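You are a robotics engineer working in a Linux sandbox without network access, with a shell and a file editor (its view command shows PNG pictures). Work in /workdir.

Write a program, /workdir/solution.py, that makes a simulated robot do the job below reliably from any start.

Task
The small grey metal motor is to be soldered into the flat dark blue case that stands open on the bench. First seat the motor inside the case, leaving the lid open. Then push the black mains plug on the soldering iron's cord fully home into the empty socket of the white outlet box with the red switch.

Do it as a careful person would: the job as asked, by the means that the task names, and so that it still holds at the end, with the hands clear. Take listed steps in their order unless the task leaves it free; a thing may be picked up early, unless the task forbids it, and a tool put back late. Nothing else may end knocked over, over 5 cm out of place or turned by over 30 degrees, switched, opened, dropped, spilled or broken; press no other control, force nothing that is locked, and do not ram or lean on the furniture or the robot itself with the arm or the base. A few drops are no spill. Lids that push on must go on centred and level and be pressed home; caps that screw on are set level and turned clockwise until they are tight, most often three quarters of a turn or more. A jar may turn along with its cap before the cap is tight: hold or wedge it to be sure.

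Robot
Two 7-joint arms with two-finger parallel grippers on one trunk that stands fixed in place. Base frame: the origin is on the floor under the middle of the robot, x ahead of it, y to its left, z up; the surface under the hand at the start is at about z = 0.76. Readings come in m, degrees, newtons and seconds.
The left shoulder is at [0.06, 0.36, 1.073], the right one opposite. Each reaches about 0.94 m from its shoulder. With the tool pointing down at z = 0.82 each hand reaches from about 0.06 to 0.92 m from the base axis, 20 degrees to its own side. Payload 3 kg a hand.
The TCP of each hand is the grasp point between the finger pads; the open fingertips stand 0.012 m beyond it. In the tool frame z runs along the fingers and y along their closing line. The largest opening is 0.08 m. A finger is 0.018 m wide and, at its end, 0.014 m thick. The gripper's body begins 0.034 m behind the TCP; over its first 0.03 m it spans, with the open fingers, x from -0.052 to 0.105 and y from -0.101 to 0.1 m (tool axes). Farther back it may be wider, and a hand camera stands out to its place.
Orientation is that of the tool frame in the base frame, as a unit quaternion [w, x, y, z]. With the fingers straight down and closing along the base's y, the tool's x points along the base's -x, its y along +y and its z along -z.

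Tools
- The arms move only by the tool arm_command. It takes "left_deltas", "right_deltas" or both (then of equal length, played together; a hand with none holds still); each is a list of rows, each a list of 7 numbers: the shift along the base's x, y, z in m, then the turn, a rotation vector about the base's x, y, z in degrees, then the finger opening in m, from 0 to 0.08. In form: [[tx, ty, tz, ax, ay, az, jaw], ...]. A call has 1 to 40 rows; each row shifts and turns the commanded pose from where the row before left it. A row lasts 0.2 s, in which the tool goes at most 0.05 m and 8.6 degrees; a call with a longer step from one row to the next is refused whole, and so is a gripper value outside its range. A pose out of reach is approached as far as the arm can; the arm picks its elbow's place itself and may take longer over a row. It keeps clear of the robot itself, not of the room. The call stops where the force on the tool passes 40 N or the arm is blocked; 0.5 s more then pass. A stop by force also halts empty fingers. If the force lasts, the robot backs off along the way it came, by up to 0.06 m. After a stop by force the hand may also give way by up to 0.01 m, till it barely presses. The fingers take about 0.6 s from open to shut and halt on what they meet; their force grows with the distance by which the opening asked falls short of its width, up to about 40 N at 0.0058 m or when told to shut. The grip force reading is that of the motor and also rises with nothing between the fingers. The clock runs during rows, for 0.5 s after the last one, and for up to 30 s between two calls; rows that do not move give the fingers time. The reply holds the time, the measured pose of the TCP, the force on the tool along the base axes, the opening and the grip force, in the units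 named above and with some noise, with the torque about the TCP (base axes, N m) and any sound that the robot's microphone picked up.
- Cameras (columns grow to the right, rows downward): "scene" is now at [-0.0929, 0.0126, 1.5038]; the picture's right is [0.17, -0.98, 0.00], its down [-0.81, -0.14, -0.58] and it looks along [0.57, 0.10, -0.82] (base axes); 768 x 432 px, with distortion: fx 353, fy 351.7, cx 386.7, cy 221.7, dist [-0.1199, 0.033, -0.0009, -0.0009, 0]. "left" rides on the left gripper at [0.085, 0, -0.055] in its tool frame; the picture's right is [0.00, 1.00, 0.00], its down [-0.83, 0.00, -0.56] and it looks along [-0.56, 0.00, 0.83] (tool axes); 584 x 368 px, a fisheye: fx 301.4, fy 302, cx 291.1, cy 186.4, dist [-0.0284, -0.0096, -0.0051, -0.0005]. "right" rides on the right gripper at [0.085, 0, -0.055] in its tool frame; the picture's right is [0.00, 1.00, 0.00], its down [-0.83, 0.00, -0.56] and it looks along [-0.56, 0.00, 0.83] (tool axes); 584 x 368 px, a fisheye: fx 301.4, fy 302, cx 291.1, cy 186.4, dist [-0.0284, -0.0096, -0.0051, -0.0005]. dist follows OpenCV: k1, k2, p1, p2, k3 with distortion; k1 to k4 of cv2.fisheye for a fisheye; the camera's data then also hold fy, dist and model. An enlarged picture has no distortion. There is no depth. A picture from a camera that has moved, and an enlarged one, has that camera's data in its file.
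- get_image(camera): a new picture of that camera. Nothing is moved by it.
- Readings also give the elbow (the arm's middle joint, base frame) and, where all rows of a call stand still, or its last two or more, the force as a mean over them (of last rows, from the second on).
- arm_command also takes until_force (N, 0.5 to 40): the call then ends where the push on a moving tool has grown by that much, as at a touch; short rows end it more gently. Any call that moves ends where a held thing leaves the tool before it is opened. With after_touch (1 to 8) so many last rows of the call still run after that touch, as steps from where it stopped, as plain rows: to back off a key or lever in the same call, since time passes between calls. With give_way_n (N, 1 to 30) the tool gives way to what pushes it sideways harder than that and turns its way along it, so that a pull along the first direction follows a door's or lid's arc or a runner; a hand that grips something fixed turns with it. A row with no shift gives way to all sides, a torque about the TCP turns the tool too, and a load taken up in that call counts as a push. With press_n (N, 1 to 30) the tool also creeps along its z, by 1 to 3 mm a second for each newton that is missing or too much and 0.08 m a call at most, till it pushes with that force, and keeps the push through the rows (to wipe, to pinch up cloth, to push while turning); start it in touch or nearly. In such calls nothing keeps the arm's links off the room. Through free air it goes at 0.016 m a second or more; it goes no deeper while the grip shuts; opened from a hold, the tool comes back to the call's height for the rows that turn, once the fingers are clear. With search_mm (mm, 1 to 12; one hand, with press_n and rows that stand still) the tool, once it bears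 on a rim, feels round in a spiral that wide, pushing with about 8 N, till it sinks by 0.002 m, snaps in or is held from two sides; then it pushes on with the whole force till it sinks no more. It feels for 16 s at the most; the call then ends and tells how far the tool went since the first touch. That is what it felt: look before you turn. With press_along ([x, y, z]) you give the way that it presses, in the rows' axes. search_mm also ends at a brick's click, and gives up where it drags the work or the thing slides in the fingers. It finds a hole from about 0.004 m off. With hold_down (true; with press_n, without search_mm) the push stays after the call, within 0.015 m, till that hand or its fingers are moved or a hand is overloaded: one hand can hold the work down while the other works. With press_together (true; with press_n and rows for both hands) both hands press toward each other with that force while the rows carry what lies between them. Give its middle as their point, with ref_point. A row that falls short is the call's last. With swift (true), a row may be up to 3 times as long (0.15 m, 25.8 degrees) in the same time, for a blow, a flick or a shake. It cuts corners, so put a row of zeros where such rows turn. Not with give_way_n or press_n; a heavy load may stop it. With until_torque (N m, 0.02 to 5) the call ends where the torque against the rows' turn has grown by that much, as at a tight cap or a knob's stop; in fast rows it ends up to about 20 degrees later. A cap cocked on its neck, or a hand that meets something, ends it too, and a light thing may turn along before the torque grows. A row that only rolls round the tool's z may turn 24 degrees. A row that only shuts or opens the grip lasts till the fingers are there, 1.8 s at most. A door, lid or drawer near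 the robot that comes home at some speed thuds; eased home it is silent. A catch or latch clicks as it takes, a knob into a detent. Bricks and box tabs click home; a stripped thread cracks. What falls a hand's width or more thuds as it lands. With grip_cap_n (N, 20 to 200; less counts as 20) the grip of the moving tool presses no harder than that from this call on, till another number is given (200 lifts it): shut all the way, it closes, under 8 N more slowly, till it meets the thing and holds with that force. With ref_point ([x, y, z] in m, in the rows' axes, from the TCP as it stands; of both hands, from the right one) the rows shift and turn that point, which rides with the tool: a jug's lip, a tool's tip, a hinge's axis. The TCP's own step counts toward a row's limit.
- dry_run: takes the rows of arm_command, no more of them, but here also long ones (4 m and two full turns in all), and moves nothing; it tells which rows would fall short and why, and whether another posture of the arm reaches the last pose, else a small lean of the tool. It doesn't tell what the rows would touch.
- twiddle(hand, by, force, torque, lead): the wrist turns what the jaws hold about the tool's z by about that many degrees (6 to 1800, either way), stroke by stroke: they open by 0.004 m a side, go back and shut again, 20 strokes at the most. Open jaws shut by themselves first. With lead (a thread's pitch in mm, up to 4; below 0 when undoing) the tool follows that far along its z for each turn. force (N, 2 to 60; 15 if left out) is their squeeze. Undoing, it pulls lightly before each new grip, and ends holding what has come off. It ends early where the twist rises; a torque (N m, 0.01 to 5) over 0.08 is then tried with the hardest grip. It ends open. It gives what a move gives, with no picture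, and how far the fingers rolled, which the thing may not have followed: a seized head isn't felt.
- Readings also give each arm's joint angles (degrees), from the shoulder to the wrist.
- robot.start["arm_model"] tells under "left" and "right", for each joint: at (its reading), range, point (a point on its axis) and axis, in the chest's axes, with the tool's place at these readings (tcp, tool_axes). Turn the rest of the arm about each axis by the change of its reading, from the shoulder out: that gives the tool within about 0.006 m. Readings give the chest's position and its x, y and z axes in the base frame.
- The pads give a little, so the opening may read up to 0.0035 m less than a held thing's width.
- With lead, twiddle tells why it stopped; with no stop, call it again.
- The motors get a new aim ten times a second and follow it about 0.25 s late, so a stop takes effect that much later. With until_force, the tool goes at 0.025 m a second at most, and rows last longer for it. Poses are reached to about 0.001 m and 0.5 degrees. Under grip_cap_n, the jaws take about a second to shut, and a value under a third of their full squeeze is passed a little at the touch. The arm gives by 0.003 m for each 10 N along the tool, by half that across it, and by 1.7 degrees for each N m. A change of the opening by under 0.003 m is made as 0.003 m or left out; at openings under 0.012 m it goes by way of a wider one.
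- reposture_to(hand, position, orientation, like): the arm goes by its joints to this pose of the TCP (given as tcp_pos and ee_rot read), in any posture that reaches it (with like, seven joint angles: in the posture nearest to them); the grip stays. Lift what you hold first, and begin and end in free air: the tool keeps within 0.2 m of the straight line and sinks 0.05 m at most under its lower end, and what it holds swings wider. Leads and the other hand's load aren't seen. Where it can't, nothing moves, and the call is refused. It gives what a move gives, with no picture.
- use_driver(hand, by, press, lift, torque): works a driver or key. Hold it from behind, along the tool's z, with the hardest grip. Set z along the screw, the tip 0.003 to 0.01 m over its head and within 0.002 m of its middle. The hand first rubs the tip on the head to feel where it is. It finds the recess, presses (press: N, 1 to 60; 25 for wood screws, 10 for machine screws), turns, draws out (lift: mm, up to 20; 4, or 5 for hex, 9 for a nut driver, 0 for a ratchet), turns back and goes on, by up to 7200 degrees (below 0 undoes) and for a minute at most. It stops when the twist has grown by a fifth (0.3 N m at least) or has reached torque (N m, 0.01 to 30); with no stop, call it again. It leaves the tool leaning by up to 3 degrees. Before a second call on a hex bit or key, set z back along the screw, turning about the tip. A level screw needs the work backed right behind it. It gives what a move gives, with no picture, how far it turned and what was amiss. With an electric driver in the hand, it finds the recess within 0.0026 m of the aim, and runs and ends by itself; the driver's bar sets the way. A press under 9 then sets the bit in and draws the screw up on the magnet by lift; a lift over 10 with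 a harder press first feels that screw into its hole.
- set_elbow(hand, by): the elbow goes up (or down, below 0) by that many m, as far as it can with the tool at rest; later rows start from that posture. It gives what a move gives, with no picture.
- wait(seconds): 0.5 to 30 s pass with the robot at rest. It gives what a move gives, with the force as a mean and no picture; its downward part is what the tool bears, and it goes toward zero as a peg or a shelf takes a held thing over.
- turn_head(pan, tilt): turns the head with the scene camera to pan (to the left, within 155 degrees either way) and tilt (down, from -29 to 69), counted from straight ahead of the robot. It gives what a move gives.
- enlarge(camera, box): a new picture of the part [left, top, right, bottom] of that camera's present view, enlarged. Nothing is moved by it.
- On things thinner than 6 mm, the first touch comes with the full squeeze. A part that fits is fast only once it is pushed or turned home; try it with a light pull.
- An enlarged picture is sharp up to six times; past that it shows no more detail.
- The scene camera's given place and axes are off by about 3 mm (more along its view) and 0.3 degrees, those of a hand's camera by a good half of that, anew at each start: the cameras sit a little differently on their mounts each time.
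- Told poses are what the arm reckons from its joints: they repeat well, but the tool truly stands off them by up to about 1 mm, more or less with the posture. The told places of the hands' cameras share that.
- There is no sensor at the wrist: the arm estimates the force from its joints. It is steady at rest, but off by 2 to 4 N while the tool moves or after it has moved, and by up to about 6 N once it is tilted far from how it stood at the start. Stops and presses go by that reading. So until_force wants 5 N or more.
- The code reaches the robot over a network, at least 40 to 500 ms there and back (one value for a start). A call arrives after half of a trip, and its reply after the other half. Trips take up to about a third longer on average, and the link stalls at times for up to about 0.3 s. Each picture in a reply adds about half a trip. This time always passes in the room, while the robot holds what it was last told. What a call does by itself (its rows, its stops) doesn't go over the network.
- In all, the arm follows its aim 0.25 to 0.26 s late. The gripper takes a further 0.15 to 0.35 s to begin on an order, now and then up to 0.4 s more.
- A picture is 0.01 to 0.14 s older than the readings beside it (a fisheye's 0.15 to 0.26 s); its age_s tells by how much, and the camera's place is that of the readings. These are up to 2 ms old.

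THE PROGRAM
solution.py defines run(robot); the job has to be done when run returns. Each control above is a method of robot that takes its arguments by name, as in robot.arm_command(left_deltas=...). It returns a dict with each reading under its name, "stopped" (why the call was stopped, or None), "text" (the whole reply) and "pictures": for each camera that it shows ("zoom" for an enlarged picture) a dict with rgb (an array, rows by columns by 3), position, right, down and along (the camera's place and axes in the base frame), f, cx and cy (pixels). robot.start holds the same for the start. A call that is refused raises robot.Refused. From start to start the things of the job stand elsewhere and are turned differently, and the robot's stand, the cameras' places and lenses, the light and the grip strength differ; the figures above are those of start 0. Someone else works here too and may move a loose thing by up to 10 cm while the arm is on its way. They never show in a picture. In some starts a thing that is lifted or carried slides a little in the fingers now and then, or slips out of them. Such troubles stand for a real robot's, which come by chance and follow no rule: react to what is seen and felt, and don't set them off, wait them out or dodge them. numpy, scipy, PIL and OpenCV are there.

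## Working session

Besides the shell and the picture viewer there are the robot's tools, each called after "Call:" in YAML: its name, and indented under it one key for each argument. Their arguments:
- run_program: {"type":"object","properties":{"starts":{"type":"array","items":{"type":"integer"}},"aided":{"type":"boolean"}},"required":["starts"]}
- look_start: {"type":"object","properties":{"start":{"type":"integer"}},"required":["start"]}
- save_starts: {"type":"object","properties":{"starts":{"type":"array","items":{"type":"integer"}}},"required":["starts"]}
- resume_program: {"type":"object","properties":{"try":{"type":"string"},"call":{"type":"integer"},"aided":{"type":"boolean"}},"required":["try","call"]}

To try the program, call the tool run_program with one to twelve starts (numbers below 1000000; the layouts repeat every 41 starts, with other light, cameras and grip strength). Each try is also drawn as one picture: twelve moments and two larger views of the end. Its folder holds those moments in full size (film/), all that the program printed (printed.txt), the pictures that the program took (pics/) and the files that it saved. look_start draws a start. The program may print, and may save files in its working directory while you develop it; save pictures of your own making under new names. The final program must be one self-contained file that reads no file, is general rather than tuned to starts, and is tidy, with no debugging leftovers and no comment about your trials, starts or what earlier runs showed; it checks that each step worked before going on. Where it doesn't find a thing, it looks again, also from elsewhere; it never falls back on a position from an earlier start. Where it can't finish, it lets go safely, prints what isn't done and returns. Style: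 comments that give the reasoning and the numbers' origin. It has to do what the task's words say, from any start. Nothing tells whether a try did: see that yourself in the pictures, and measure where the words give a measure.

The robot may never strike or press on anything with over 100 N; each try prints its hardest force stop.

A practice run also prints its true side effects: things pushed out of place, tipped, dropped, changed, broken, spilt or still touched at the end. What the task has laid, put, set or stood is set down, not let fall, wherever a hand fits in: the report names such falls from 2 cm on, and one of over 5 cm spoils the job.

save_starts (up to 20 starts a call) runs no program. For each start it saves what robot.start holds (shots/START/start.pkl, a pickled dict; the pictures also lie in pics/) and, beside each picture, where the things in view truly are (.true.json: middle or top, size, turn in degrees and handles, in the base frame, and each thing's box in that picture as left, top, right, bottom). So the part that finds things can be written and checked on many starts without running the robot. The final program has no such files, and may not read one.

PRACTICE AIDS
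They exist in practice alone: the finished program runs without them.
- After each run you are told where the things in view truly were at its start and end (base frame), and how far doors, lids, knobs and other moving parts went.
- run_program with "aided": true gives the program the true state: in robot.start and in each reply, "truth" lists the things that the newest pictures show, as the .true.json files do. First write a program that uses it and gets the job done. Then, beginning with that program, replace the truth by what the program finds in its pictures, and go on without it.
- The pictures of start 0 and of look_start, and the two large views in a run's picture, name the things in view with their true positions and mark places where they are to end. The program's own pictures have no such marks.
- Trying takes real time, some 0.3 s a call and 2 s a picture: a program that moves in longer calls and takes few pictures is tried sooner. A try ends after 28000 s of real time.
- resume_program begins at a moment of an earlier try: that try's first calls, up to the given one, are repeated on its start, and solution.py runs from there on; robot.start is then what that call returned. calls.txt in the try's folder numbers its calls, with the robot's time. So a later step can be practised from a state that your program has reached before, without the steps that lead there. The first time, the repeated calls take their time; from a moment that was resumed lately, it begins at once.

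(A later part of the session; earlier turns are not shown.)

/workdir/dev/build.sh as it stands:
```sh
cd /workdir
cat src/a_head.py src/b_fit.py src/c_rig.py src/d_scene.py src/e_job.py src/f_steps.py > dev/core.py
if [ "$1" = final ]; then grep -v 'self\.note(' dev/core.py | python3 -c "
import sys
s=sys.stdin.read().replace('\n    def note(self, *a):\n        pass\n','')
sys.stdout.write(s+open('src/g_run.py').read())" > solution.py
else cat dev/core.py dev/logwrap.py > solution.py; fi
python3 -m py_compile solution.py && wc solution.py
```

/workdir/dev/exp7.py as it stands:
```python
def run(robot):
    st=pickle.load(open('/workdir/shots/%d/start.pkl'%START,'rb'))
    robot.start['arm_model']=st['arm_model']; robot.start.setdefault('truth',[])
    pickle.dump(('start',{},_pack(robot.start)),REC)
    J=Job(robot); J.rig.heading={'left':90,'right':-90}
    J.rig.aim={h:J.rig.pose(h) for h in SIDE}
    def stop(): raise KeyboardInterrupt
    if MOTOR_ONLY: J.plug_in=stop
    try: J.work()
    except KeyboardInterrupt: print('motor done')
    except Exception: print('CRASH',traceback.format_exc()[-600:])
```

```bash
cd /workdir && cat src/a_head.py
```

```text
"""Seat the motor in the open case, then push the iron's plug into the socket.

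The things are found by colour and placed by fitting their outlines to
pictures from several cameras. Each move is first tried on a model of the arm,
because the light lid stands in the way and the socket lies at the very end of
the arm's reach: it is reached only with the fingers pitched forward. Where the
plug can't be picked up at that pitch, it is picked up more steeply and swung
upright in the fingers by pushing its pins against the outlet's front edge.

Lengths are in m, angles in degrees, forces in N, places in the base frame.
"""
import contextlib
import itertools
from collections import namedtuple

import cv2
import numpy as np
from scipy import ndimage
from scipy.spatial.transform import Rotation as Rot

BENCH = 0.76                # the bench top, as the task gives it
UP = np.array([0.0, 0.0, 1.0])
SIDE = {"left": 1, "right": -1}

# Sizes of the things, measured from close pictures.
MOTOR_RADIUS, MOTOR_BODY, MOTOR_SHAFT = 0.0104, 0.026, 0.008
MOTOR = np.array([MOTOR_BODY, 2 * MOTOR_RADIUS, 2 * MOTOR_RADIUS])
CASE = np.array([0.078, 0.118, 0.017])      # the hinge runs along its -x edge
CASE_WALL, CASE_FLOOR = 0.002, 0.0045
LID, LID_OPEN = np.r_[CASE[:2], CASE_WALL], 95.0
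PLUG = np.array([0.034, 0.034, 0.024])      # cord towards -x, pins down
PLUG_ROUNDING = 0.006
RELIEF_RADIUS, RELIEF_END = 0.0045, (-0.030, 0.0, 0.002)     # the cord's sleeve
PIN_LENGTH, PIN_SPACING, PIN_RADIUS = 0.019, 0.019, 0.002
TIPS = np.array([0.0, 0.0, -PLUG[2] / 2 - PIN_LENGTH])
PLATE_TOP = BENCH + 0.041   # the socket's flat face
PLATE_HALF = 0.042
SWITCH_OFFSET = 0.066       # from the socket's middle to the red switch
OUTLET, OUTLET_MIDDLE = np.array([0.09, 0.146, 0.03]), (0, -0.027, -0.026)      # from the socket

PAD = 0.004                 # the middle of the pads lies this far past the TCP


class Setback(Exception):
    """A step didn't work out; the caller lets go, looks again and retries."""


# --------------------------------------------------------------- geometry
# A hand pose is (x, y, z, heading, pitch, roll) of the middle of the pads.
# With the fingers down, heading is the side where the hand's camera sits;
# pitch swings the fingertips to that side.

def other(hand):
    return "left" if hand == "right" else "right"


def turn(axes, angles):
    return Rot.from_euler(axes, angles, degrees=True).as_matrix()


def wrap(angle):
    return (angle + 180.0) % 360.0 - 180.0


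def bearing(vector):
    return np.degrees(np.arctan2(vector[..., 1], vector[..., 0]))


def level(angle):
    """The level unit vector with that bearing."""
    return turn("z", angle)[..., 0]


def spacing(a, b):
    """The level distance between two places or poses."""
    return np.linalg.norm(a[:2] - b[:2])


def unit(vector):
    return vector / np.linalg.norm(vector, axis=-1, keepdims=True)


def tool_axes(pose):
    return turn("ZXY", pose[..., [3, 5, 4]] + [0, 180, 0])


def pitched(pitch):
    """The tool's axes at that pitch and heading 0."""
    return tool_axes(np.r_[0, 0, 0, 0, pitch, 0.0])


def tool_point(pose):
    return pose[..., :3] - PAD * tool_axes(pose)[..., 2]


def pose_of(point, axes):
    heading, roll, pitch = Rot.from_matrix(axes * [1, -1, -1]).as_euler("ZXY", degrees=True)
    return np.r_[point, heading, -pitch, roll]


def shifted(pose, shift):
    return pose + np.r_[shift, 0, 0, 0]


def raised(pose, height):
    return shifted(pose, UP * max(0.0, height - pose[2]))


def upright(pose):
    return np.r_[pose[:4], 0, 0]


def sample(route, step, angle):
    """Poses along a route (or a batch of routes), its first one left out."""
    poses = []
    for a, b in zip(route, route[1:]):
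        change = b - a
        count = max(1, np.linalg.norm(change[..., :3], axis=-1).max() / step,
                    np.linalg.norm(change[..., 3:], axis=-1).max() / angle)
        poses += list(np.linspace(a, b, int(np.ceil(count)) + 1)[1:])
    return np.array(poses)


def corners(size, middle=(0, 0, 0)):
    return np.array(list(itertools.product((-0.5, 0.5), repeat=3))) * size + middle


def box_skin(size, step=0.007):
    """Points on the faces of a box round the origin."""
    lines = [np.linspace(-1, 1, max(2, int(side / step) + 1)) for side in size]
    grid = np.stack(np.meshgrid(*lines), -1).reshape(-1, 3)
    return grid[np.abs(grid).max(1) == 1] * size / 2


def on_case(case, points):
    """From the case's frame to the base frame; a case is (x, y, yaw, lid)."""
    return points @ turn("z", case[2]).T + [case[0], case[1], BENCH]


def off_case(case, points):
    """How far the points lie outside the case's walls, seen from above."""
    local = (points[..., :2] - case[:2]) @ turn("z", case[2])[:2, :2]
    return (np.abs(local) - CASE[:2] / 2).max(-1)


def on_lid(case, points):
    """The same from a frame in the middle of the lid."""
    from_hinge = points + [CASE[0] / 2, 0, CASE_WALL / 2]
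    return on_case(case, from_hinge @ turn("y", -case[3]).T + [-CASE[0] / 2, 0, CASE[2]])


def wall_skin(case):
    tray = box_skin(CASE)
    return on_case(case, tray[(np.abs(tray[:, :2]) > CASE[:2] / 2 - 1e-6).any(1)] + UP * CASE[2] / 2)


def lid_skin(case):
    return on_lid(case, box_skin(LID))


def thing_axes(thing):
    """The motor and the plug are (x, y, z, yaw, roll, tilt) of the middle of
    the body. Tilt lifts the motor's shaft, and swings the pins away from the cord."""
    return turn("ZXY", thing[..., 3:] * [1, 1, -1])


# ------------------------------------------------------- the arm as a model

class ArmModel:
    """Kinematics from robot.start["arm_model"], for many postures at once."""

    def __init__(self, model, chest, side):
        self.side = side
        self.zero = np.array(model["at"])
        self.low, self.high = np.array(model["range"]).T + [[3], [-3]]      # 3 degrees to spare
        self.low[3] = 31        # the elbow is straight, and useless, at 27
        self.points = np.array(model["point"]) + chest
        self.axes = unit(np.array(model["axis"]))
        self.tcp = np.array(model["tcp"]) + chest
        self.tool = Rot.from_matrix(np.array(model["tool_axes"]).T).as_matrix()

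    def forward(self, joints):
        """The TCP, the tool's axes, and each joint's point and axis."""
        spin, shift = np.tile(np.eye(3), (len(joints), 1, 1)), np.zeros((len(joints), 3))
        points, axes = [], []
        for j, angle in enumerate(np.radians(joints - self.zero).T):
            points.append(spin @ self.points[j] + shift)
            axes.append(spin @ self.axes[j])
            link = Rot.from_rotvec(axes[j] * angle[:, None])
            spin = link.as_matrix() @ spin
            shift = link.apply(shift - points[j]) + points[j]
        return spin @ self.tcp + shift, spin @ self.tool, np.stack(points, 1), np.stack(axes, 1)

    def follow(self, joints, poses):
        """Postures for the poses by least joint motion, as the robot moves,
        and what is left of the way (a radian counts as 0.3 m)."""
        goal, goal_axes = tool_point(poses), tool_axes(poses)
        for _ in range(6):
            tcp, tool, points, axes = self.forward(joints)
            error = np.c_[goal - tcp, 0.3 * Rot.from_matrix(goal_axes @ tool.swapaxes(1, 2)).as_rotvec()]
            miss = np.linalg.norm(error, axis=1)
            if miss.max() < 3e-4:
                break
            effect = np.concatenate([np.cross(axes, tcp[:, None] - points), 0.3 * axes], 2)
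            for _ in range(2):      # the second time without joints at their stops
                normal = effect.swapaxes(1, 2) @ effect + 1e-4 * np.eye(6)
                step = np.degrees(effect @ np.linalg.solve(normal, error[..., None]))[..., 0]
                stuck = np.where(step < 0, joints <= self.low, joints >= self.high)
                effect = effect * ~stuck[..., None]
            step /= np.maximum(1, np.abs(step).max(1, keepdims=True) / 20)
            joints = np.clip(joints + step, self.low, self.high)
        return joints, miss

    def posture(self, pose):
        """The posture in which the arm arrives at the pose from its start posture."""
        joints, start = self.zero[None], pose_of(self.tcp, self.tool)
        start[3] = 180 * self.side
        for step in sample([start, self.drawn_in(upright(raised(pose, 0.95))), pose], 0.04, 15):
            joints, _ = self.follow(joints, step[None])
        return joints[0]

    def overreach(self, pose):
        """How much too far the pose is. By the model, the wrist lies 0.207 up
        the tool's axis and 0.088 off it, and 0.719 from the shoulder with a
        straight elbow; 0.716 leaves the elbow some 11 degrees of bend."""
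        fingers = tool_axes(pose)[:, 2]
        way = tool_point(pose) - 0.207 * fingers - self.points[1]
        return np.hypot(way @ fingers, np.linalg.norm(np.cross(way, fingers)) - 0.088) - 0.716

    def drawn_in(self, pose):
        """The pose, drawn towards the shoulder until it is easy to reach."""
        inward = unit((self.points[1] - pose[:3]) * [1, 1, 0])
        return shifted(pose, inward * max(0.0, self.overreach(pose) + 0.025))

    def wrist_balls(self, joints):
        """Middles of balls of radius WRIST that cover the wrist and the forearm,
        which bulges towards the other arm."""
        tcp, tool, points, axes = self.forward(joints)
        wrist, inward, back = points[:, 5], -self.side * axes[:, 5], axes[:, 4]
        back = back * np.sign(back[0] @ (points[0, 3] - wrist[0]))
        balls = [wrist + a * inward + b * back for a, b in
                 ((0, 0), (0.04, 0), (0.08, 0), (0.075, 0.07), (0.04, 0.15), (0, 0.23))]
        balls += [tcp - d * tool[..., 2] for d in (0.145, 0.18, 0.215)]
        return np.stack(balls, 1)


WRIST = 0.058           # measured from pictures of the arm


def hand_boxes(gap):
    """The hand as boxes in the tool frame, as rows of (from, to) for x, y and
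    z: measured from pictures that one hand took of the other."""
    boxes = [(-0.019, 0.019, -0.104, 0.104, -0.050, -0.033),    # the body
             (-0.027, 0.027, -0.104, 0.104, -0.075, -0.050),
             (-0.032, 0.032, -0.104, 0.104, -0.155, -0.075),
             (-0.053, -0.027, -0.018, 0.018, -0.086, -0.043),   # its connector
             (0.072, 0.113, -0.016, 0.016, -0.085, -0.045),     # the camera
             (0.030, 0.080, -0.008, 0.008, -0.100, -0.068)]     # its bracket
    for half, inner, outer, z0, z1 in ((0.011, 0.011, 0.027, -0.036, -0.014),
                                       (0.010, 0.008, 0.021, -0.014, -0.006),
                                       (0.009, 0.000, 0.014, -0.006, 0.013)):
        boxes += [(-half, half, gap / 2 + inner, gap / 2 + outer, z0, z1),
                  (-half, half, -gap / 2 - outer, -gap / 2 - inner, z0, z1)]
    return np.array(boxes).reshape(-1, 3, 2)


AMPLE = 0.03            # more room than this makes no difference
BRUSHING = -0.005       # the model of the wrist is about that much too large
OUT_OF_REACH = -1       # the room on a route that the arm can't follow


def hand_room(pose, boxes, obstacles):
    """The least distance from the boxes to the obstacle points, and to the
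    bench for all but the fingers."""
    middles, halves = boxes.mean(2), (boxes[..., 1] - boxes[..., 0]) / 2
    axes, tcp = tool_axes(pose), tool_point(pose)
    heights = tcp[2] + middles @ axes[2] - halves @ np.abs(axes[2]) - BENCH
    room = min(AMPLE, heights[:6].min())
    local = (obstacles - tcp) @ axes
    local = local[((local > boxes[..., 0].min(0) - AMPLE) & (local < boxes[..., 1].max(0) + AMPLE)).all(1)]
    if len(local):
        outside = np.abs(local[:, None] - middles) - halves
        room = min(room, (np.linalg.norm(outside.clip(0), axis=2) + outside.max(2).clip(None, 0)).min())
    return room


def try_routes(model, joints, routes, boxes, obstacles):
    """End postures of the routes, and the least room along each. All routes
    have the same number of waypoints, and each has its own boxes. The wrist
    has to stay 2 cm over the bench, the height of the tools that lie about."""
    routes = np.array(routes)
    joints = np.broadcast_to(joints, (len(routes), 7))
    room = np.full(len(routes), AMPLE)
    tall = obstacles[obstacles[:, 2] > BENCH + 0.03][::3]
    for poses in sample(routes.swapaxes(0, 1), 0.02, 10):
        joints, miss = model.follow(joints, poses)
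        balls = model.wrist_balls(joints)
        room[(miss > 0.002) | (balls[..., 2].min(1) < BENCH + WRIST + 0.02)] = OUT_OF_REACH
        for i in np.flatnonzero(room > BRUSHING):
            low = balls[i][balls[i][:, 2] < tall[:, 2].max(initial=0) + WRIST + AMPLE]
            if len(low):
                room[i] = min(room[i], np.linalg.norm(low[:, None] - tall, axis=2).min() - WRIST)
            room[i] = min(room[i], hand_room(poses[i], boxes[i], obstacles))
    return joints, room
```

```bash
cd /workdir && cat src/c_rig.py src/e_job.py src/g_run.py dev/logwrap.py dev/lg.py
```

```text
# --------------------------------------------------------------- the robot

class Rig:
    """The robot's controls in terms of poses and routes."""

    def __init__(self, robot):
        self.robot = robot
        self.now = robot.start
        chest = np.array(robot.start["chest position"])
        self.models = {h: ArmModel(robot.start["arm_model"][h], chest, side) for h, side in SIDE.items()}
        self.heading = {h: 180.0 * side for h, side in SIDE.items()}
        self.jaw = dict.fromkeys(SIDE, 0.08)
        self.aim = {h: self.pose(h) for h in SIDE}       # the commanded poses
        self.snapped = False

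    def call(self, control, **arguments):
        try:
            reply = getattr(self.robot, control)(**arguments)
        except self.robot.Refused as refusal:
            raise Setback(f"{control} was refused: {refusal}") from None
        if "left_tcp_pos" in reply:
            self.now = reply
        self.snapped |= "snap" in reply["text"]
        return reply

    def pose(self, hand):
        """The measured pose, its heading counted on through whole turns."""
        w, x, y, z = self.now[hand + "_ee_rot"]
        axes = Rot.from_quat([x, y, z, w]).as_matrix()
        pose = pose_of(self.now[hand + "_tcp_pos"] + PAD * axes[:, 2], axes)
        pose[3] = self.heading[hand] + wrap(pose[3] - self.heading[hand])
        return pose

    def joints(self, hand):
        return np.array(self.now[hand + "_joint angles"])

    def load(self, hand):
        """The force on the tool and the torque about the TCP, as two rows."""
        return np.array([self.now[hand + "_contact_force"], self.now[hand + "_moment"]])

    def gap(self, hand):
        return self.now[hand + "_finger_gap"]

    def rows(self, hand, poses):
        axes = tool_axes(poses)
        turns = np.degrees(Rot.from_matrix(axes[1:] @ axes[:-1].swapaxes(1, 2)).as_rotvec())
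        return np.c_[np.diff(tool_point(poses), axis=0), turns, np.full(len(turns), self.jaw[hand])].tolist()

    def move(self, hand, route, speed=0.2, touch=None):
        """Follow the route from the measured pose, which also takes out what the
        last move fell short. With touch (N), stop at a contact and say so. A row
        lasts 0.2 s and may turn 8.6 degrees; a call takes 40 of them."""
        route = [self.pose(hand), *route]
        poses = np.r_[[route[0]], sample(route, 0.2 * speed, min(7.0, 60 * speed))]
        for first in range(0, len(poses) - 1, 40):
            part = poses[first:first + 41]
            limit = {"until_force": touch} if touch else {}
            reply = self.call("arm_command", **{hand + "_deltas": self.rows(hand, part)}, **limit)
            self.heading[hand] = (part[:, 3].min() + part[:, 3].max()) / 2
            reached = self.pose(hand)
            self.heading[hand], self.aim[hand] = reached[3], reached
            if touch and "as much as was asked" in (reply["stopped"] or ""):
                return True
            if reply["stopped"]:
                raise Setback(reply["stopped"])
            if np.linalg.norm((reached - part[-1]) * [1, 1, 1, 0.003, 0.003, 0.003]) > 0.02:
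                raise Setback("the hand fell short of its goal")
        return False

    def settle(self, hand, pose):
        """Go to the pose, and correct until it is met within half a millimetre."""
        for _ in range(3):
            self.move(hand, [pose, pose], speed=0.04)
            if np.linalg.norm((self.pose(hand) - pose)[:3]) < 0.0005:
                break

    def nudge(self, hand, change):
        """Change the commanded pose slowly, in contact, and wait for the force."""
        goal = self.aim[hand] + change
        poses = np.r_[[self.aim[hand]], sample([self.aim[hand], goal], 0.003, 1.0), [goal, goal]]
        reply = self.call("arm_command", **{hand + "_deltas": self.rows(hand, poses)})
        self.aim[hand] = self.pose(hand) if reply["stopped"] else goal

    def unload(self, hand):
        """Take the commanded pose back to where the hand is. A hand that lets
        go while it presses would leap onto what lies under it."""
        for _ in range(3):
            give = self.pose(hand) - self.aim[hand]
            if np.linalg.norm(give[:3]) < 0.0015:
                break
            self.nudge(hand, give)

    def grip(self, hand, opening, force=200):
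        self.jaw[hand] = opening
        self.call("arm_command", **{hand + "_deltas": [[0] * 6 + [opening]]}, grip_cap_n=force)
        return self.gap(hand)

    def swing(self, hand, pose):
        """Go to a pose by the joints, which also unwinds the arm."""
        x, y, z, w = Rot.from_matrix(tool_axes(pose)).as_quat()
        self.call("reposture_to", hand=hand, position=tool_point(pose).tolist(), orientation=[w, x, y, z],
                  like=self.models[hand].posture(pose).tolist())
        self.heading[hand], self.aim[hand] = pose[3], pose

    def can_follow(self, hand, route):
        """The robot's own word on a route; it also knows where its body is."""
        route = [self.pose(hand), *route]
        poses = np.r_[[route[0]], sample(route, 0.3, 45)]
        reply = self.call("dry_run", **{hand + "_deltas": self.rows(hand, poses)[:40]})
        return "would fall short" not in reply["text"]

    def picture(self, camera):
        return self.call("get_image", camera=camera)["pictures"][camera]


# ---------------------------------------------------------------- planning

# A leg is a route, the boxes that travel along it, and the room it must have.
# A plan's first leg leads over the thing, its second down to it and up again.
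# One that only moves the thing aside tells at what pitch to let it go.
Leg = namedtuple("Leg", "route boxes least")
Plan = namedtuple("Plan", "cost hand opening legs grasp aside", defaults=[None])
OutletWay = namedtuple("OutletWay", "waiting arc before route")
CLOSE, CLEAR = 0.002, 0.010     # least room next to a thing, and on the way
HOVER = BENCH + 0.15            # the fingertips then pass 4 cm over the lid
CARRY = BENCH + 0.13            # lower, as a thing may slip out
SKIM = BENCH + 0.055            # for the motor, which would bounce far; over all but the lid
PITCHES = (-30, -20, -10, 0, 15, 30, 45)        # further back, the camera meets the bench
ALONG_LID = (0, -25, 25, 180, 155, 205)         # headings from the case's at which the wide hand passes the lid
MOTOR_AHEAD = 0.004             # pads off the motor's middle: more room at the lid

# A box in the tool frame round each thing, however it is held, and the gaps that
# the fingers may read on it: its widths, less the 3.5 mm that the pads give.
LOADS = {"motor": np.array([[(-0.022, 0.022), (-0.012, 0.012), (-0.010, 0.020)]]),
         "plug": np.array([[(-0.035, 0.035), (-0.018, 0.018), (-0.015, 0.040)]])}
GAPS = {"motor": (0.017, 0.036), "plug": (0.031, 0.0368)}
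# The plug gets the full grip. The motor is light and round, and might shoot out of a hard one.
GRIPS = {"motor": 20, "plug": 200}


def windings(pose, hand):
    """The pose with each count of whole turns that the wrist, helped by the
    arm, might manage; the model has the last word."""
    for turns in range(-2, 3):
        heading = wrap(pose[3]) + 360 * turns
        if -110 < heading * SIDE[hand] < 310:
            yield np.r_[pose[:3], heading, pose[4:]]


def apart(pose, goal):
    """How far two poses differ, 5 degrees counting as 0.01 m."""
    return np.linalg.norm((pose - goal) * [1, 1, 1, 0.002, 0.002, 0.002])


def tightness(room):
    """The cost of passing close by: nothing from 15 mm on, 1 at a touch."""
    return max(0.0, 1 - room / 0.015)


def way_out(pose, boxes, obstacles, case):
    """The best of a few ways out of a grasp: its room, and two shifts from the
    pose. The first keeps the thing between the fingers until they are past it.
    Leaning away from the lid is preferred near it, as that keeps the cord off it."""
    lid, (_, across, along) = lid_skin(case), tool_axes(pose).T
    away = pose[:3] - lid[np.linalg.norm(lid - pose[:3], axis=1).argmin()]
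    ways = [UP, -along, unit(UP + 0.45 * unit(away * [1, 1, 0]))]
    if np.linalg.norm(away) < 0.08:
        ways.reverse()
    choices = []
    for rank, way in enumerate(ways):
        free = 0.03 * unit(way - (way @ across) * across)
        shifts = [0 * free, free / 2, free, free + 0.02 * way, free + 0.04 * way, free + 0.06 * way]
        room = min(hand_room(shifted(pose, shift), boxes, obstacles) for shift in shifts)
        choices.append((min(room, 0.015) - 0.001 * rank, room, free, shifts[-1]))
    return max(choices, key=lambda choice: choice[0])[1:]


def pad_lift(pitch):
    """How high the pads' middle must be for the lowest corner of the 18 mm
    pads to stay 3 mm over what the thing lies on."""
    angle = np.radians(abs(pitch))
    return 0.009 * (np.cos(angle) + np.sin(angle)) + 0.003


def held_as(tips, pitch):
    """The hold on an upright plug whose tips lie there from the pads."""
    return Held(pitched(pitch).T @ tips, pitch)


def swung(held, pitch):
    """The hold after the plug has swung between the pads to that pitch."""
    return Held(turn("y", held.pitch - pitch) @ held.tips, pitch)




def run(robot):
    Job(robot).work()
import pickle, time, traceback
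T={}; LOG=open('log.txt','w'); REC=open('rec.pkl','wb'); T0=time.process_time()
def log(*a): print(*a,file=LOG,flush=True)
def r4(x,n=4): return np.round(np.asarray(x,float),n).tolist()
def brief(n):
    t=T.get(n); return t and (t['centre'],t.get('yaw'),t.get('tilt'))
def _pack(r):
    d=dict(r); d['pictures']={k:{**p,'rgb':cv2.imencode('.png',np.asarray(p['rgb']),[cv2.IMWRITE_PNG_COMPRESSION,1])[1]} for k,p in (r.get('pictures') or {}).items()}
    return d
_call=Rig.call
def _c(self,control,**kw):
    try: r=_call(self,control,**kw)
    except Setback as e:
        pickle.dump((control,kw,str(e)),REC); REC.flush(); log('!! refused',e); raise
    self.ncalls=getattr(self,'ncalls',0)+1
    pickle.dump((control,kw,_pack(r)),REC); REC.flush()
    for t in r.get('truth',[]) or []: T[t['name']]=t
    tx=r['text']
    if control in('arm_command','reposture_to'):
        h=kw.get('hand') or ('left' if 'left_deltas' in kw else 'right')
        log(self.ncalls,r['clock'],h[0],self.pose(h)[:3].round(4),self.pose(h)[3:].round(1),self.load(h)[0],self.gap(h),'M',brief('small motor'),'P',brief('soldering iron plug'),'C',(brief('flat bit case') or (0,0))[:2],T.get('bit case lid',{}).get('now'),(r['stopped'] or '')[:40])
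    if control!='dry_run' and ((r.get('stopped') and 'as much as' not in r['stopped']) or 'leant' in tx or 'out of reach' in tx or 'thud' in tx):
        log('!!',self.ncalls,control,[l[:150] for l in tx.split('\n') if not l.startswith(('left_','right_','chest','head','clock')) and 'joints allow' not in l])
    return r
Rig.call=_c
def err(thing,p):
    if p is None: return 'NONE'
    try:
        if thing=='case':
            c=T['flat bit case']; return f"{r4((p[:2]-c['centre'][:2])*1e3,1)} yaw {wrap(p[2]-c['yaw']):.1f} lid {p[3]:.1f}/{T.get('bit case lid',{}).get('now',95)}"
        if thing=='motor':
            m=T['small motor']; return f"{r4((p[:3]+thing_axes(p)[:,0]*.004-m['centre'])*1e3,1)} yaw {wrap(p[3]-m['yaw']):.1f} tilt {p[5]:.0f}/{m.get('tilt')}"
        if thing=='plug':
            t=T['soldering iron plug']; ax=thing_axes(p); return f"{r4((p[:3]-ax[:,2]*.0095-t['centre'])*1e3,1)} yaw {wrap(p[3]-t['yaw']-90):.1f} tilt {p[4]:.0f},{p[5]:.0f}/{t.get('tilt')}"
        if thing=='socket':
            return f"{r4((p[:3]-np.r_[T['socket']['centre'][:2],PLATE_TOP])*1e3,1)} yaw {p[3]:.1f}"
    except KeyError: return str(r4(p,3))
def wrapm(cls,name,after):
    f=getattr(cls,name)
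    def g(s,*a,**k):
        t=time.process_time()
        try: r=f(s,*a,**k)
        except Setback as e:
            log('#',name,[x for x in a if isinstance(x,str)],'SETBACK',e); raise
        m=after(s,r,*a,**k)
        if m: log('#',name,m,f'{time.process_time()-t:.1f}s')
        return r
    setattr(cls,name,g)
wrapm(Scene,'find_socket',lambda s,r:err('socket',s.socket))
wrapm(Scene,'best_fit',lambda s,r,thing,st,shots,w:f"{thing} at {r4(r.pose[:3],3)} match {r.match:.2f} seen {r.seen:.3f} n{len(shots)} err {err(thing,r.pose)}")
wrapm(Scene,'survey',lambda s,r,**k:f"missing {r} socket {err('socket',s.socket)} | M {err('motor',s.motor)} | P {err('plug',s.plug)} | clutter {len(s.clutter)} cord {len(s.cord)}")
wrapm(Scene,'plug_at_hand',lambda s,r,*a:f"{err('plug',r)} match {LASTFIT[0].match:.2f} seen {LASTFIT[0].seen:.3f}")
wrapm(Scene,'held_plug',lambda s,r,*a:f"tips {r4(r.tips*1e3,1)} pitch {r.pitch:.1f} socket {err('socket',s.socket)}")
wrapm(Scene,'plug_depth',lambda s,r,*a:f"{r*1e3:.1f} true {(.823-T['soldering iron plug']['centre'][2])*1e3 if T else 0:.1f}")
wrapm(Scene,'look_closely',lambda s,r,*a:None)
wrapm(Scene,'confirm',lambda s,r,*a:None)
LASTFIT=[None]; FITS=[]
_fit=fit
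def fit(*a,**k):
    r=_fit(*a,**k); FITS.append(r); LASTFIT[0]=max(FITS[-14:],key=Fit.worth); del FITS[:-20]; return r
_refit=Scene.refit
def _rf(s,thing,pose,shots,windows):
    r=_refit(s,thing,pose,shots,windows)
    if len(shots)==1:
        sh=np.concatenate(convex_parts(thing,np.array([pose,r.pose])),1); log('#  check',thing,f"match {r.match:.2f} seen {r.seen:.3f} shift {np.linalg.norm(sh[1]-sh[0],axis=1).mean()*1e3:.1f} known-err {err(thing,pose)}")
    return r
Scene.refit=_rf
def _note(s,what,hand,*a):
    log('  ',what,*[np.round(np.asarray(x,float),4) for x in a])
    if what=='pushed': print(what,T and T['soldering iron plug']['centre'][2],a[0],end='; ')
Job.note=_note
wrapm(Job,'choose',lambda s,p,*a:p and f'{p.hand} {p.cost:.2f} {p.opening} {p.grasp is not None and p.grasp[3:5].round()} {p.legs[-1].route[-1][3:5].round()} aside {p.aside}' or 'none')
for _n in ('seat_motor','plug_in','open_lid','set_down','survey'): wrapm(Job,_n,lambda s,r,*a:'ended')
def run(robot):
    global J
    pickle.dump(('start',{},_pack(robot.start)),REC)
    for t in robot.start.get('truth',[]): T[t['name']]=t
    try:
        J=Job(robot); J.work()
    except Exception:
        log(traceback.format_exc()); print('CRASH',traceback.format_exc()[-400:])
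    log('cpu',round(time.process_time()-T0)); 
import sys,re
# lg.py try from to [what]: compact log
f=sys.argv[1]; a,b=int(sys.argv[2]),int(sys.argv[3]); what=sys.argv[4] if len(sys.argv)>4 else 'P'
n=0
for l in open(f'/workdir/runs/{f}/log.txt').read().replace('\n ',' ').split('\n'):
    m=re.match(r'(\d+) ',l)
    if m: n=int(m.group(1))
    if a<=n<=b:
        if m:
            head,rest=l.split(' M ',1); M,rest=rest.split(' P ',1); P,C=rest.split(' C ',1)
            l=head+(' M'+M if 'M' in what else '')+(' P'+P if 'P' in what else '')+(' C'+C if 'C' in what else C[C.index(')')+1:])
        print(re.sub(r'0\.(\d)',r'.\1',re.sub(r' +',' ',l)).replace(', ',' ').replace('[ ','[').replace(' ]',']')[:230])
```

```bash
cd /workdir && cat src/d_scene.py
```

```text
# --------------------------------------------------------------- the scene

# How the plug sits in the hand: its pins' tips in the tool frame, from the
# pads, and the hand's pitch at which the pins point straight down.
Held = namedtuple("Held", "tips pitch")

# How far off a first guess may be, and how much of a thing's outline must show.
# A thing matches by 0.67 to 0.98, a dark tool by 0.5 and seldom by up to 0.66.
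# The motor in the case is fainter, as it mirrors the blue.
SPREAD = {"case": np.array([0.03, 0.03, 20, 10]),
          "motor": np.array([0.01, 0.01, 0.01, 40, 0.01, 6]),
          "plug": np.array([0.01, 0.01, 0.01, 30, 12, 12])}
SURE_MATCH, GOOD_MATCH, FAIR_MATCH, FAINT_MATCH = 0.72, 0.62, 0.5, 0.3
# The ways to lie, as (roll, tilt): on the pins, leaning, on each face.
POSTURES = {"motor": [(0, 0), (0, 90)],
            "plug": [(0, 0), (0, -50), (0, 30), (0, -90), (90, 0), (-90, 0), (180, 0)]}


def grid(low, high, step, z):
    xs, ys = (np.arange(a, b, step) for a, b in zip(low, high))
    return np.stack(np.meshgrid(xs, ys, [z], indexing="ij"), -1)[:, :, 0]


def peaks(score, spots, count):
    tops = (score == ndimage.maximum_filter(score, 9)) & (score > 0)
    return spots[tops][np.argsort(-score[tops])[:count]]


def mat_tint(picture):
    """The mat's redness and blueness: it is the bright part of the bench."""
    spots = grid((0.3, -0.3), (0.9, 0.3), 0.005, BENCH)
    colours = np.array([sample_image(picture, image, spots) for image in log_colours(picture["rgb"])])
    return np.median(colours[1:, colours[0] > np.nanpercentile(colours[0], 65)], axis=1).astype(np.float32)


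def find_holes(shot, near, reach):
    """The socket (x, y, z, yaw) and the spacing that its two holes seem to have,
    or None. On a map of the plate they are round dark spots 5.4 mm wide."""
    cell = 0.00025
    spots = grid(near[:2] - reach, near[:2] + reach, cell, PLATE_TOP)
    light = np.nan_to_num(shot.at(shot.light, spots), nan=9)
    dark = ndimage.grey_closing(light, round(0.009 / cell) | 1) - light > 0.5
    _, _, boxes, middles = cv2.connectedComponentsWithStats(dark.astype(np.uint8))
    sides, filled = boxes[:, 2:4] * cell, boxes[:, 4] / boxes[:, 2:4].prod(1)
    holes = spots[0, 0, :2] + cell * middles[((sides > 0.0035) & (sides < 0.009)).all(1) & (filled > 0.6), ::-1]
    for a, b in itertools.permutations(holes, 2):
        if b[1] > a[1] and abs(np.linalg.norm(b - a) - PIN_SPACING) < 0.002:
            return np.r_[(a + b) / 2, PLATE_TOP, bearing(b - a) - 90], np.linalg.norm(b - a)
    return None


class Scene:
    """What the cameras tell of the bench."""

    def __init__(self, rig):
        self.rig, self.tints, self.close_shots = rig, {}, {}
        self.expected = {}      # where the motor and the plug were last seen, put or lost
        self.released_at = {}   # where they were last put or lost, which is surer
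        self.first_seen = {}
        self.doubted = []       # places where one of them seemed to be, to no avail
        self.case_doubted = np.full(2, np.inf)
        self.head = self.head_error = None
        self.socket = self.case = self.motor = self.plug = None
        self.cord = self.clutter = np.zeros((0, 3))

    # ---- taking pictures

    def shot(self, camera, picture, target):
        """The task puts a hand's camera some 2 mm off, and the head's 3 mm and
        0.3 degrees. That turn is taken out as soon as it is known."""
        if camera == "scene" and self.head_error is not None:
            picture = dict(picture, **{axis: self.head_error @ picture[axis] for axis in ("right", "down", "along")})
        if camera not in self.tints:
            self.tints[camera] = mat_tint(picture)
        poses = {hand: self.rig.pose(hand) for hand in SIDE}
        hands = [(tool_point(pose), tool_axes(pose), hand_boxes(self.rig.gap(hand))) for hand, pose in poses.items()]
        return Shot(camera, picture, self.tints[camera], target, hands, 0.004 if camera == "scene" else 0.002)

    def look(self, camera, target):
        return self.shot(camera, self.rig.picture(camera), target)

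    def enlarge(self, shot, target, radius):
        """What lies round the target, enlarged; the shot itself if it isn't in it."""
        size, middle = np.array(shot.light.shape[::-1]) - 1, project(shot.picture, target)
        if not ((middle > 0) & (middle < size)).all():
            return shot
        half = np.minimum(max(40, shot.picture["f"] * radius / np.linalg.norm(target - shot.eye)), size / 2)
        middle = np.clip(middle, half, size - half)
        box = np.r_[middle - half, middle + half].astype(int).tolist()
        return self.shot(shot.camera, self.rig.call("enlarge", camera=shot.camera, box=box)["pictures"]["zoom"], target)

    # ---- what is known to stand on the bench

    def at_outlet(self, place):
        """A point given from the middle of the socket's face, x away from the robot."""
        return self.socket[:3] + np.array(place) @ turn("z", self.socket[3]).T

    def in_case(self, points):
        return off_case(self.case, points) < 0

    def floor(self, points):
        """The height of what lies under the points; at the socket, of the holes' ends."""
        off = np.abs(points[..., :2] - self.socket[:2]).max(-1)
        on_plate = PLATE_TOP - PIN_LENGTH * (off < 0.006)
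        return np.where(off < PLATE_HALF, on_plate, BENCH + CASE_FLOOR * self.in_case(points))

    def blocks(self, thing):
        """What may hide a thing; the things are found in this order."""
        blocks = [block(self.at_outlet(OUTLET_MIDDLE), turn("z", self.socket[3]), OUTLET),
                  block(self.at_outlet(UP * -0.008), turn("z", self.socket[3]), np.array([0.08, 0.08, 0.01]))]
        if thing == "case":
            return blocks
        case, axes = self.case, turn("z", self.case[2])
        blocks.append(block(on_lid(case, np.zeros(3)), axes @ turn("y", -case[3]), LID))
        for outward in np.r_[np.eye(3)[:2], -np.eye(3)[:2]]:
            blocks.append(block(on_case(case, (outward + UP) * CASE / 2), axes, CASE * (outward == 0)))
        for name, size in (("plug", PLUG), ("motor", MOTOR)):
            if thing == name:
                break
            if (pose := getattr(self, name)) is not None:
                blocks.append(block(pose[:3], thing_axes(pose), size))
        return blocks

    def obstacles(self, *extras, lid=True):
        """Points on the case, on the outlet, and on the extras that are named."""
        points = [wall_skin(self.case), self.at_outlet(box_skin(OUTLET, 0.01) + OUTLET_MIDDLE)]
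        points += [lid_skin(self.case)] * lid
        for name in extras:
            thing = getattr(self, name)
            if name in ("cord", "clutter"):
                points.append(thing)
            elif thing is not None:
                points.append(thing[:3] + box_skin(PLUG if name == "plug" else MOTOR) @ thing_axes(thing).T)
        return np.concatenate(points)

    # ---- finding things

    def find_socket(self):
        """The switch is red with white round it; the holes lie next to it. The head
        looks at the far part of the bench, and to either side if need be."""
        spots = grid((0.5, -0.6), (1.15, 0.6), 0.003, PLATE_TOP)
        for pan in (0, -20, 20):
            self.rig.call("turn_head", pan=pan, tilt=46)
            whole = self.look("scene", np.array([0.85, 0, PLATE_TOP]))
            white = (np.abs(whole.cool - 0.27) < 0.15) & (whole.light > np.median(whole.light))
            red, white = (np.nan_to_num(whole.at(image * 1.0, spots)) for image in (whole.red > 0.5, white))
            for switch in peaks(ndimage.gaussian_filter(red, 1.5) * ndimage.gaussian_filter(white, 6), spots, 4):
                found = find_holes(self.enlarge(whole, switch, 0.08), switch, SWITCH_OFFSET + 0.03)
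                if found and abs(np.linalg.norm(found[0][:3] - switch) - SWITCH_OFFSET) < 0.015:
                    self.socket, self.head = found[0], whole.eye
                    return
        raise Setback("the outlet isn't to be seen")

    def align_head(self, shots):
        """The hands' cameras place the socket better than the head's, which tells
        how that one is turned."""
        found = [find_holes(self.enlarge(shot, self.socket[:3], 0.05), self.socket, 0.035) for shot in shots]
        if any(found):
            before, self.socket = self.socket, np.mean([holes[0] for holes in found if holes], axis=0)
            sights = unit(np.array([before, self.socket])[:, :3] - self.head)
            self.head_error = Rot.from_rotvec(np.cross(*sights)).as_matrix()

    def likely_places(self, thing, shots):
        """Where the shots agree on a blot of the thing's colour and size."""
        radius, height = {"case": (0.045, 0.012), "plug": (0.018, 0.026), "motor": (0.011, 0.012)}[thing]
        spots = grid((0.2, -0.5), (self.socket[0] + 0.08, 0.5), 0.003, BENCH)
        spots[..., 2] = height + (BENCH if thing == "case" else self.floor(spots))
        total, views = np.zeros((2, *spots.shape[:2]))
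        for shot in shots:
            values = shot.at((shot.cool > 0.5) * 1.0 if thing == "case" else shot.looks[thing], spots)
            seen = np.isfinite(values) & ~shot.hidden(spots, self.blocks(thing))
            total, views = total + np.where(seen, values, 0), views + seen
        inner, outer = (ndimage.gaussian_filter(total / (views + 0.5), share * radius / 0.003) for share in (0.55, 1.3))
        return peaks(inner - outer, spots, 2 if thing == "case" else 8)

    def starts(self, thing, place):
        """Poses to try at a place: each posture at rest there, turned all round."""
        if thing == "case":
            return [np.r_[place[:2], yaw, lid] for lid in (LID_OPEN, 50) for yaw in range(0, 360, 20)]
        poses = np.array([np.r_[place[:2], 0, yaw, posture]
                          for posture in POSTURES[thing] for yaw in range(0, 360, 45)])
        poses[:, 2] = self.floor(place) - np.concatenate(convex_parts(thing, poses), 1)[..., 2].min(1)
        return poses

    def refit(self, thing, pose, shots, windows):
        floor = None if thing == "case" else self.floor(pose)
        return fit(thing, pose, SPREAD[thing], shots, self.blocks(thing), windows, floor)

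    def best_fit(self, thing, starts, shots, windows):
        rough = sorted((self.refit(thing, start, shots, windows) for start in starts), key=Fit.worth)
        return max((self.refit(thing, found.pose, shots, FINE) for found in rough[-5:]), key=Fit.worth)

    def released(self, thing, place):
        self.expected[thing] = self.released_at[thing] = place[:3]

    def doubts(self, pose):
        return sum(spacing(pose, place) < 0.03 for place in self.doubted)

    def merit(self, thing, found):
        """Above 0 if enough of the outline is in view, and enough of that matches.
        More is asked of a single view, and the farther the place is from where the
        thing left the hand: a fall takes it 0.2 m at most."""
        needed = FAIR_MATCH if thing == "case" else GOOD_MATCH
        if thing in self.released_at:
            needed = FAIR_MATCH + min(0.33, 0.7 * spacing(found.pose, self.released_at[thing]))
        if found.views < 2:
            needed = max(needed, SURE_MATCH)
        if thing == "motor" and self.in_case(found.pose):
            needed = FAINT_MATCH
        if thing != "case":
            needed += 0.05 * self.doubts(found.pose)
        return min(found.match - needed, 10 * (found.seen - 0.06))

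    def guesses(self, thing, wide):
        """Places to look at, the most promising first."""
        if thing in self.expected:
            yield np.r_[self.expected[thing][:2], self.floor(self.expected[thing]) + 0.02]
        rough = [max((self.refit(thing, start, wide, COARSE) for start in self.starts(thing, place)[:3]), key=Fit.worth)
                 for place in self.likely_places(thing, wide)]
        for found in sorted(rough, key=lambda found: -self.merit(thing, found))[:4]:
            yield found.pose[:3]

    def find(self, thing, whole, wide):
        """The motor's or the plug's pose from enlarged shots of the guesses, or None."""
        best, pose = 0, None
        for guess in self.guesses(thing, wide):
            close = [self.enlarge(shot, guess, 0.06) for shot in whole]
            found = self.best_fit(thing, self.starts(thing, guess), close, COARSE)
            if self.merit(thing, found) > best:
                best, pose, self.close_shots[thing] = self.merit(thing, found), found.pose, close
            if best > 0.15:
                break
        if pose is not None:
            self.expected[thing] = pose[:3]
            self.first_seen.setdefault(thing, pose[:3])
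        return pose

    def survey(self, plug_wanted):
        """Place everything from the head's and both hands' cameras. Returns the
        name of a thing that is needed and wasn't found, or None."""
        self.close_shots = {}
        middle = np.array([self.socket[0] - 0.3, self.socket[1], BENCH])
        whole = [self.look(hand, middle) for hand in SIDE]
        if self.case is None and self.head_error is None:
            self.align_head(whole)
        whole.append(self.look("scene", middle))
        wide = [*whole[:2], self.enlarge(whole[2], middle, 0.33)]
        starts = [start for place in self.likely_places("case", wide) for start in self.starts("case", place)]
        found = starts and self.best_fit("case", starts, wide, BROAD + COARSE)
        if not found or self.merit("case", found) < 0:
            return "case"
        inside = "motor" not in self.expected or self.in_case(self.expected["motor"])
        self.case = found.pose
        self.plug = self.find("plug", whole, wide)
        if inside and self.case[3] < 70:
            # The lid now covers the motor's place, so it is looked for once that is up again.
            self.motor = np.r_[on_case(self.case, UP * (CASE_FLOOR + MOTOR_RADIUS)), self.case[2], 0, 0]
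            self.expected["motor"] = self.motor[:3]
        else:
            self.motor = self.find("motor", whole, wide)
        self.map_the_rest(wide)
        return "motor" if self.motor is None else "plug" if plug_wanted and self.plug is None else None

    def carve(self, cells, shots, marks, slack):
        """Which cells two shots see marked and none sees clear, give or take the
        slack. Where a known thing is in the line of sight, a shot has no say."""
        known = self.blocks("rest") + [block(on_case(self.case, np.zeros(3)), turn("z", self.case[2]), CASE)]
        widths = [round(2 * slack * shot.looseness / shot.pixel) | 1 for shot in shots]
        values = np.array([shot.at(ndimage.maximum_filter(marked * 1.0, width), cells)
                           for shot, marked, width in zip(shots, marks, widths)])
        taken = (values > 0.5).sum(0) >= 2
        values = np.where([shot.hidden(2 * cells[taken] - shot.eye, known) for shot in shots], np.nan, values[:, taken])
        taken[taken] = ((values > 0.5).sum(0) >= 2) & ~(values <= 0.5).any(0)
        return taken

    def map_the_rest(self, shots):
        """Clutter is what isn't bench-coloured, stands on the bench and is 15 mm
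        wide or more. The cord is what is dark and grey, and lies apart from that."""
        cells = np.stack([grid((0.3, -0.45), (self.socket[0] + 0.2, 0.45), 0.005, BENCH + z)
                          for z in np.arange(0.003, 0.13, 0.007)], 2)
        foreign = [(shot.cool > 0.24) | (np.abs(shot.red - 0.1) > 0.27) | (shot.shade > 0.9) for shot in shots]
        solid = self.carve(cells, shots, foreign, 0.5)
        solid = np.logical_and.accumulate(ndimage.binary_opening(solid, np.ones((3, 3, 1))), axis=2)
        self.clutter = cells[solid & ~ndimage.binary_erosion(solid) & (np.indices(solid.shape).sum(0) % 2 == 0)]
        low, grey = cells[:, :, :6], [(shot.looks["plug"] > 0.22) & (shot.shade > 0.35) for shot in shots]
        beside_clutter = ndimage.binary_dilation(solid[:, :, :1], np.ones((7, 7, 1)))
        self.cord = low[self.carve(low, shots, grey, 1.2) & ~beside_clutter]

    # ---- looking again

    def moved(self, thing, shot):
        """Whether a shot that has enough of the thing's place in view shows it gone
        or shifted. The case is often seen only in part, and then fits more loosely."""
        known = getattr(self, thing)
        found = self.refit(thing, known, [shot], COARSE)
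        before, after = np.concatenate(convex_parts(thing, np.array([known, found.pose])), 1)
        shift = np.linalg.norm(after - before, axis=1).mean()
        if thing == "case":
            return found.seen > 0.25 and (found.match < FAINT_MATCH or (found.match > SURE_MATCH and shift > 0.012))
        return found.seen > 0.04 and (found.match < FAINT_MATCH or shift > 0.008)

    def confirm(self, hand, thing=None):
        """Raise a setback if the hand's camera shows the thing or the case moved. A case
        that seemed moved before, but was found in the same place, isn't doubted again."""
        shot = self.look(hand, self.rig.pose(hand)[:3] - UP * 0.03)
        if thing and self.moved(thing, shot):
            raise Setback(f"the {thing} isn't where it was")
        if spacing(self.case, self.case_doubted) > 0.005 and self.moved("case", shot):
            self.case_doubted = self.case[:2]
            raise Setback("the case isn't where it was")

    def look_closely(self, hand, thing):
        """Add a close shot from the hand to those that the thing was placed by."""
        known = getattr(self, thing)
        shot = self.enlarge(self.look(hand, known[:3]), known[:3], 0.05)
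        found = self.refit(thing, known, [shot], COARSE)
        needed = FAINT_MATCH if self.in_case(known) else FAIR_MATCH
        if found.seen > 0.04 and (found.match < needed or spacing(found.pose, known) > 0.008):
            raise Setback(f"the {thing} isn't where it was")
        self.close_shots[thing].append(shot)
        starts = [known, known + [0, 0, 0, 180, 0, 0]] if thing == "motor" else [known]
        setattr(self, thing, self.best_fit(thing, starts, self.close_shots[thing], COARSE).pose)

    def plug_at_hand(self, hand, starts):
        """The plug's pose as this hand's camera sees it; the other hand's camera,
        from the side, adds the tilt."""
        middle = starts[0][:3]
        shots = [self.enlarge(self.look(camera, middle), middle, 0.05) for camera in (hand, other(hand))]
        shots[0].looseness, shots[1].looseness = 0.0001, 0.004
        spread, blocks = np.array([0.008, 0.003, 0.008, 2, 2, 15]), self.blocks("plug")
        found = max((fit("plug", start, spread, shots, blocks, COARSE + FINE) for start in starts), key=Fit.worth)
        if found.match < FAINT_MATCH:
            raise Setback("the plug isn't to be seen at the fingers")
        return found.pose

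    def held_plug(self, hand):
        """How the plug sits in the hand."""
        pose = self.rig.pose(hand)
        middle = pose[:3] + tool_axes(pose) @ [0.008, 0, 0.004]
        plug = self.plug_at_hand(hand, [np.r_[middle, pose[3], 0, tilt] for tilt in range(-20, 76, 10)])
        pins = thing_axes(plug) @ TIPS
        tilt = np.degrees(np.arctan2(pins @ level(pose[3]), -pins[2]))
        return Held(tool_axes(pose).T @ (plug[:3] + pins - pose[:3]), pose[4] - tilt)

    def place_socket(self, hand):
        """Place the socket anew, in depth too, by the camera that sees the plug in
        the fingers: that camera's own error then drops out. False if it can't."""
        shot = self.enlarge(self.look(hand, self.socket[:3]), self.socket[:3], 0.03)
        if holes := find_holes(shot, self.socket, 0.02):
            self.socket = np.r_[shot.eye + (holes[0][:3] - shot.eye) * PIN_SPACING / holes[1], holes[0][3]]
        return holes is not None

    def plug_standing(self, depth):
        return np.r_[self.at_outlet(-TIPS - UP * depth), self.socket[3], 0, 0]

    def plug_depth(self, hand):
        """How deep the pins are in the socket."""
        starts = [self.plug_standing(depth) for depth in (0.005, 0.011, 0.017)]
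        return self.plug_standing(0)[2] - self.plug_at_hand(hand, starts)[2]

    # ---- what follows from it

    def motor_in_case(self):
        """Lying on the floor, its middle is 15 mm over the bench; on the rim, 22 or more."""
        return self.in_case(self.motor) and self.motor[2] < BENCH + 0.0205

    def motor_on_end(self):
        return abs(thing_axes(self.motor)[2, 0]) > np.sin(np.radians(45))

    def plug_by_motor(self):
        """Whether the plug lies within the wide hand's span of the motor."""
        return self.plug is not None and not self.plug_in_socket() and spacing(self.plug, self.motor) < 0.12

    def plug_toppled(self):
        """Whether it has rolled sideways by more than the 25 degrees that the wide hand can follow."""
        return abs(thing_axes(self.plug)[2, 1]) > np.sin(np.radians(25))

    def plug_in_socket(self):
        return self.plug is not None and np.abs(self.plug - self.plug_standing(PIN_LENGTH))[:3].max() < 0.007

    def along_cord(self):
        """The place 0.18 m along the cord from the plug, traced in steps of 2 cm;
        straight on where it doesn't show."""
        place, heading = self.plug[:2], bearing(-thing_axes(self.plug)[:, 0])
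        for _ in range(9):
            ahead = place + 0.03 * level(heading)[:2]
            near = self.cord[np.linalg.norm(self.cord[:, :2] - ahead, axis=1) < 0.025, :2]
            heading = bearing(np.r_[near, [ahead]].mean(0) - place)
            place = place + 0.02 * level(heading)[:2]
        return place

    def cord_bearing(self, pose):
        """The pose's bearing from the case, counted on along the cord. That comes from the
        left, and passes the case in front or behind; from behind it may come right round."""
        angle, offsets = bearing(pose[:2] - self.case[:2]), self.cord[:, :2] - self.case[:2]
        far, off_ahead = np.linalg.norm(offsets, axis=1), np.abs(bearing(offsets))
        if abs(angle) > 135:
            return angle % 360 - 360 * (((far < 0.12) & (off_ahead < 45)).sum() > 6)
        near = off_ahead[far < 0.17]
        return angle + 360 * (angle < 0 and (near > 150).sum() > max(8, (near < 30).sum()))
```

```bash
cd /workdir && bash dev/build.sh && (echo "START=144; MOTOR_ONLY=True"; cat dev/exp7.py) >> solution.py && python3 -m py_compile solution.py && ls runs | tail -20 && sed -n 35,52p runs/053_start144/calls.txt | cut -c1-200
```

```text
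  1961  12844 106047 solution.py
046_start280
047_start280
048_start280
049_start280
050_start280
051_start118
052_start118
053_start122
053_start123
053_start126
053_start129
053_start135
053_start141
053_start144
053_start148
053_start159
053_start321
055_start144
056_start144
057_start144
35 45.3 s get_image
36 47.2 s arm_command
37 48.8 s arm_command
38 50.6 s arm_command
39 57.0 s arm_command
40 58.3 s arm_command
41 59.5 s arm_command
42 59.6 s dry_run
43 62.6 s arm_command
44 62.8 s dry_run
45 66.6 s arm_command
46 66.7 s get_image
47 66.9 s get_image
48 67.1 s get_image
49 67.3 s enlarge
50 69.5 s enlarge
51 69.8 s enlarge
52 70.0 s enlarge
```

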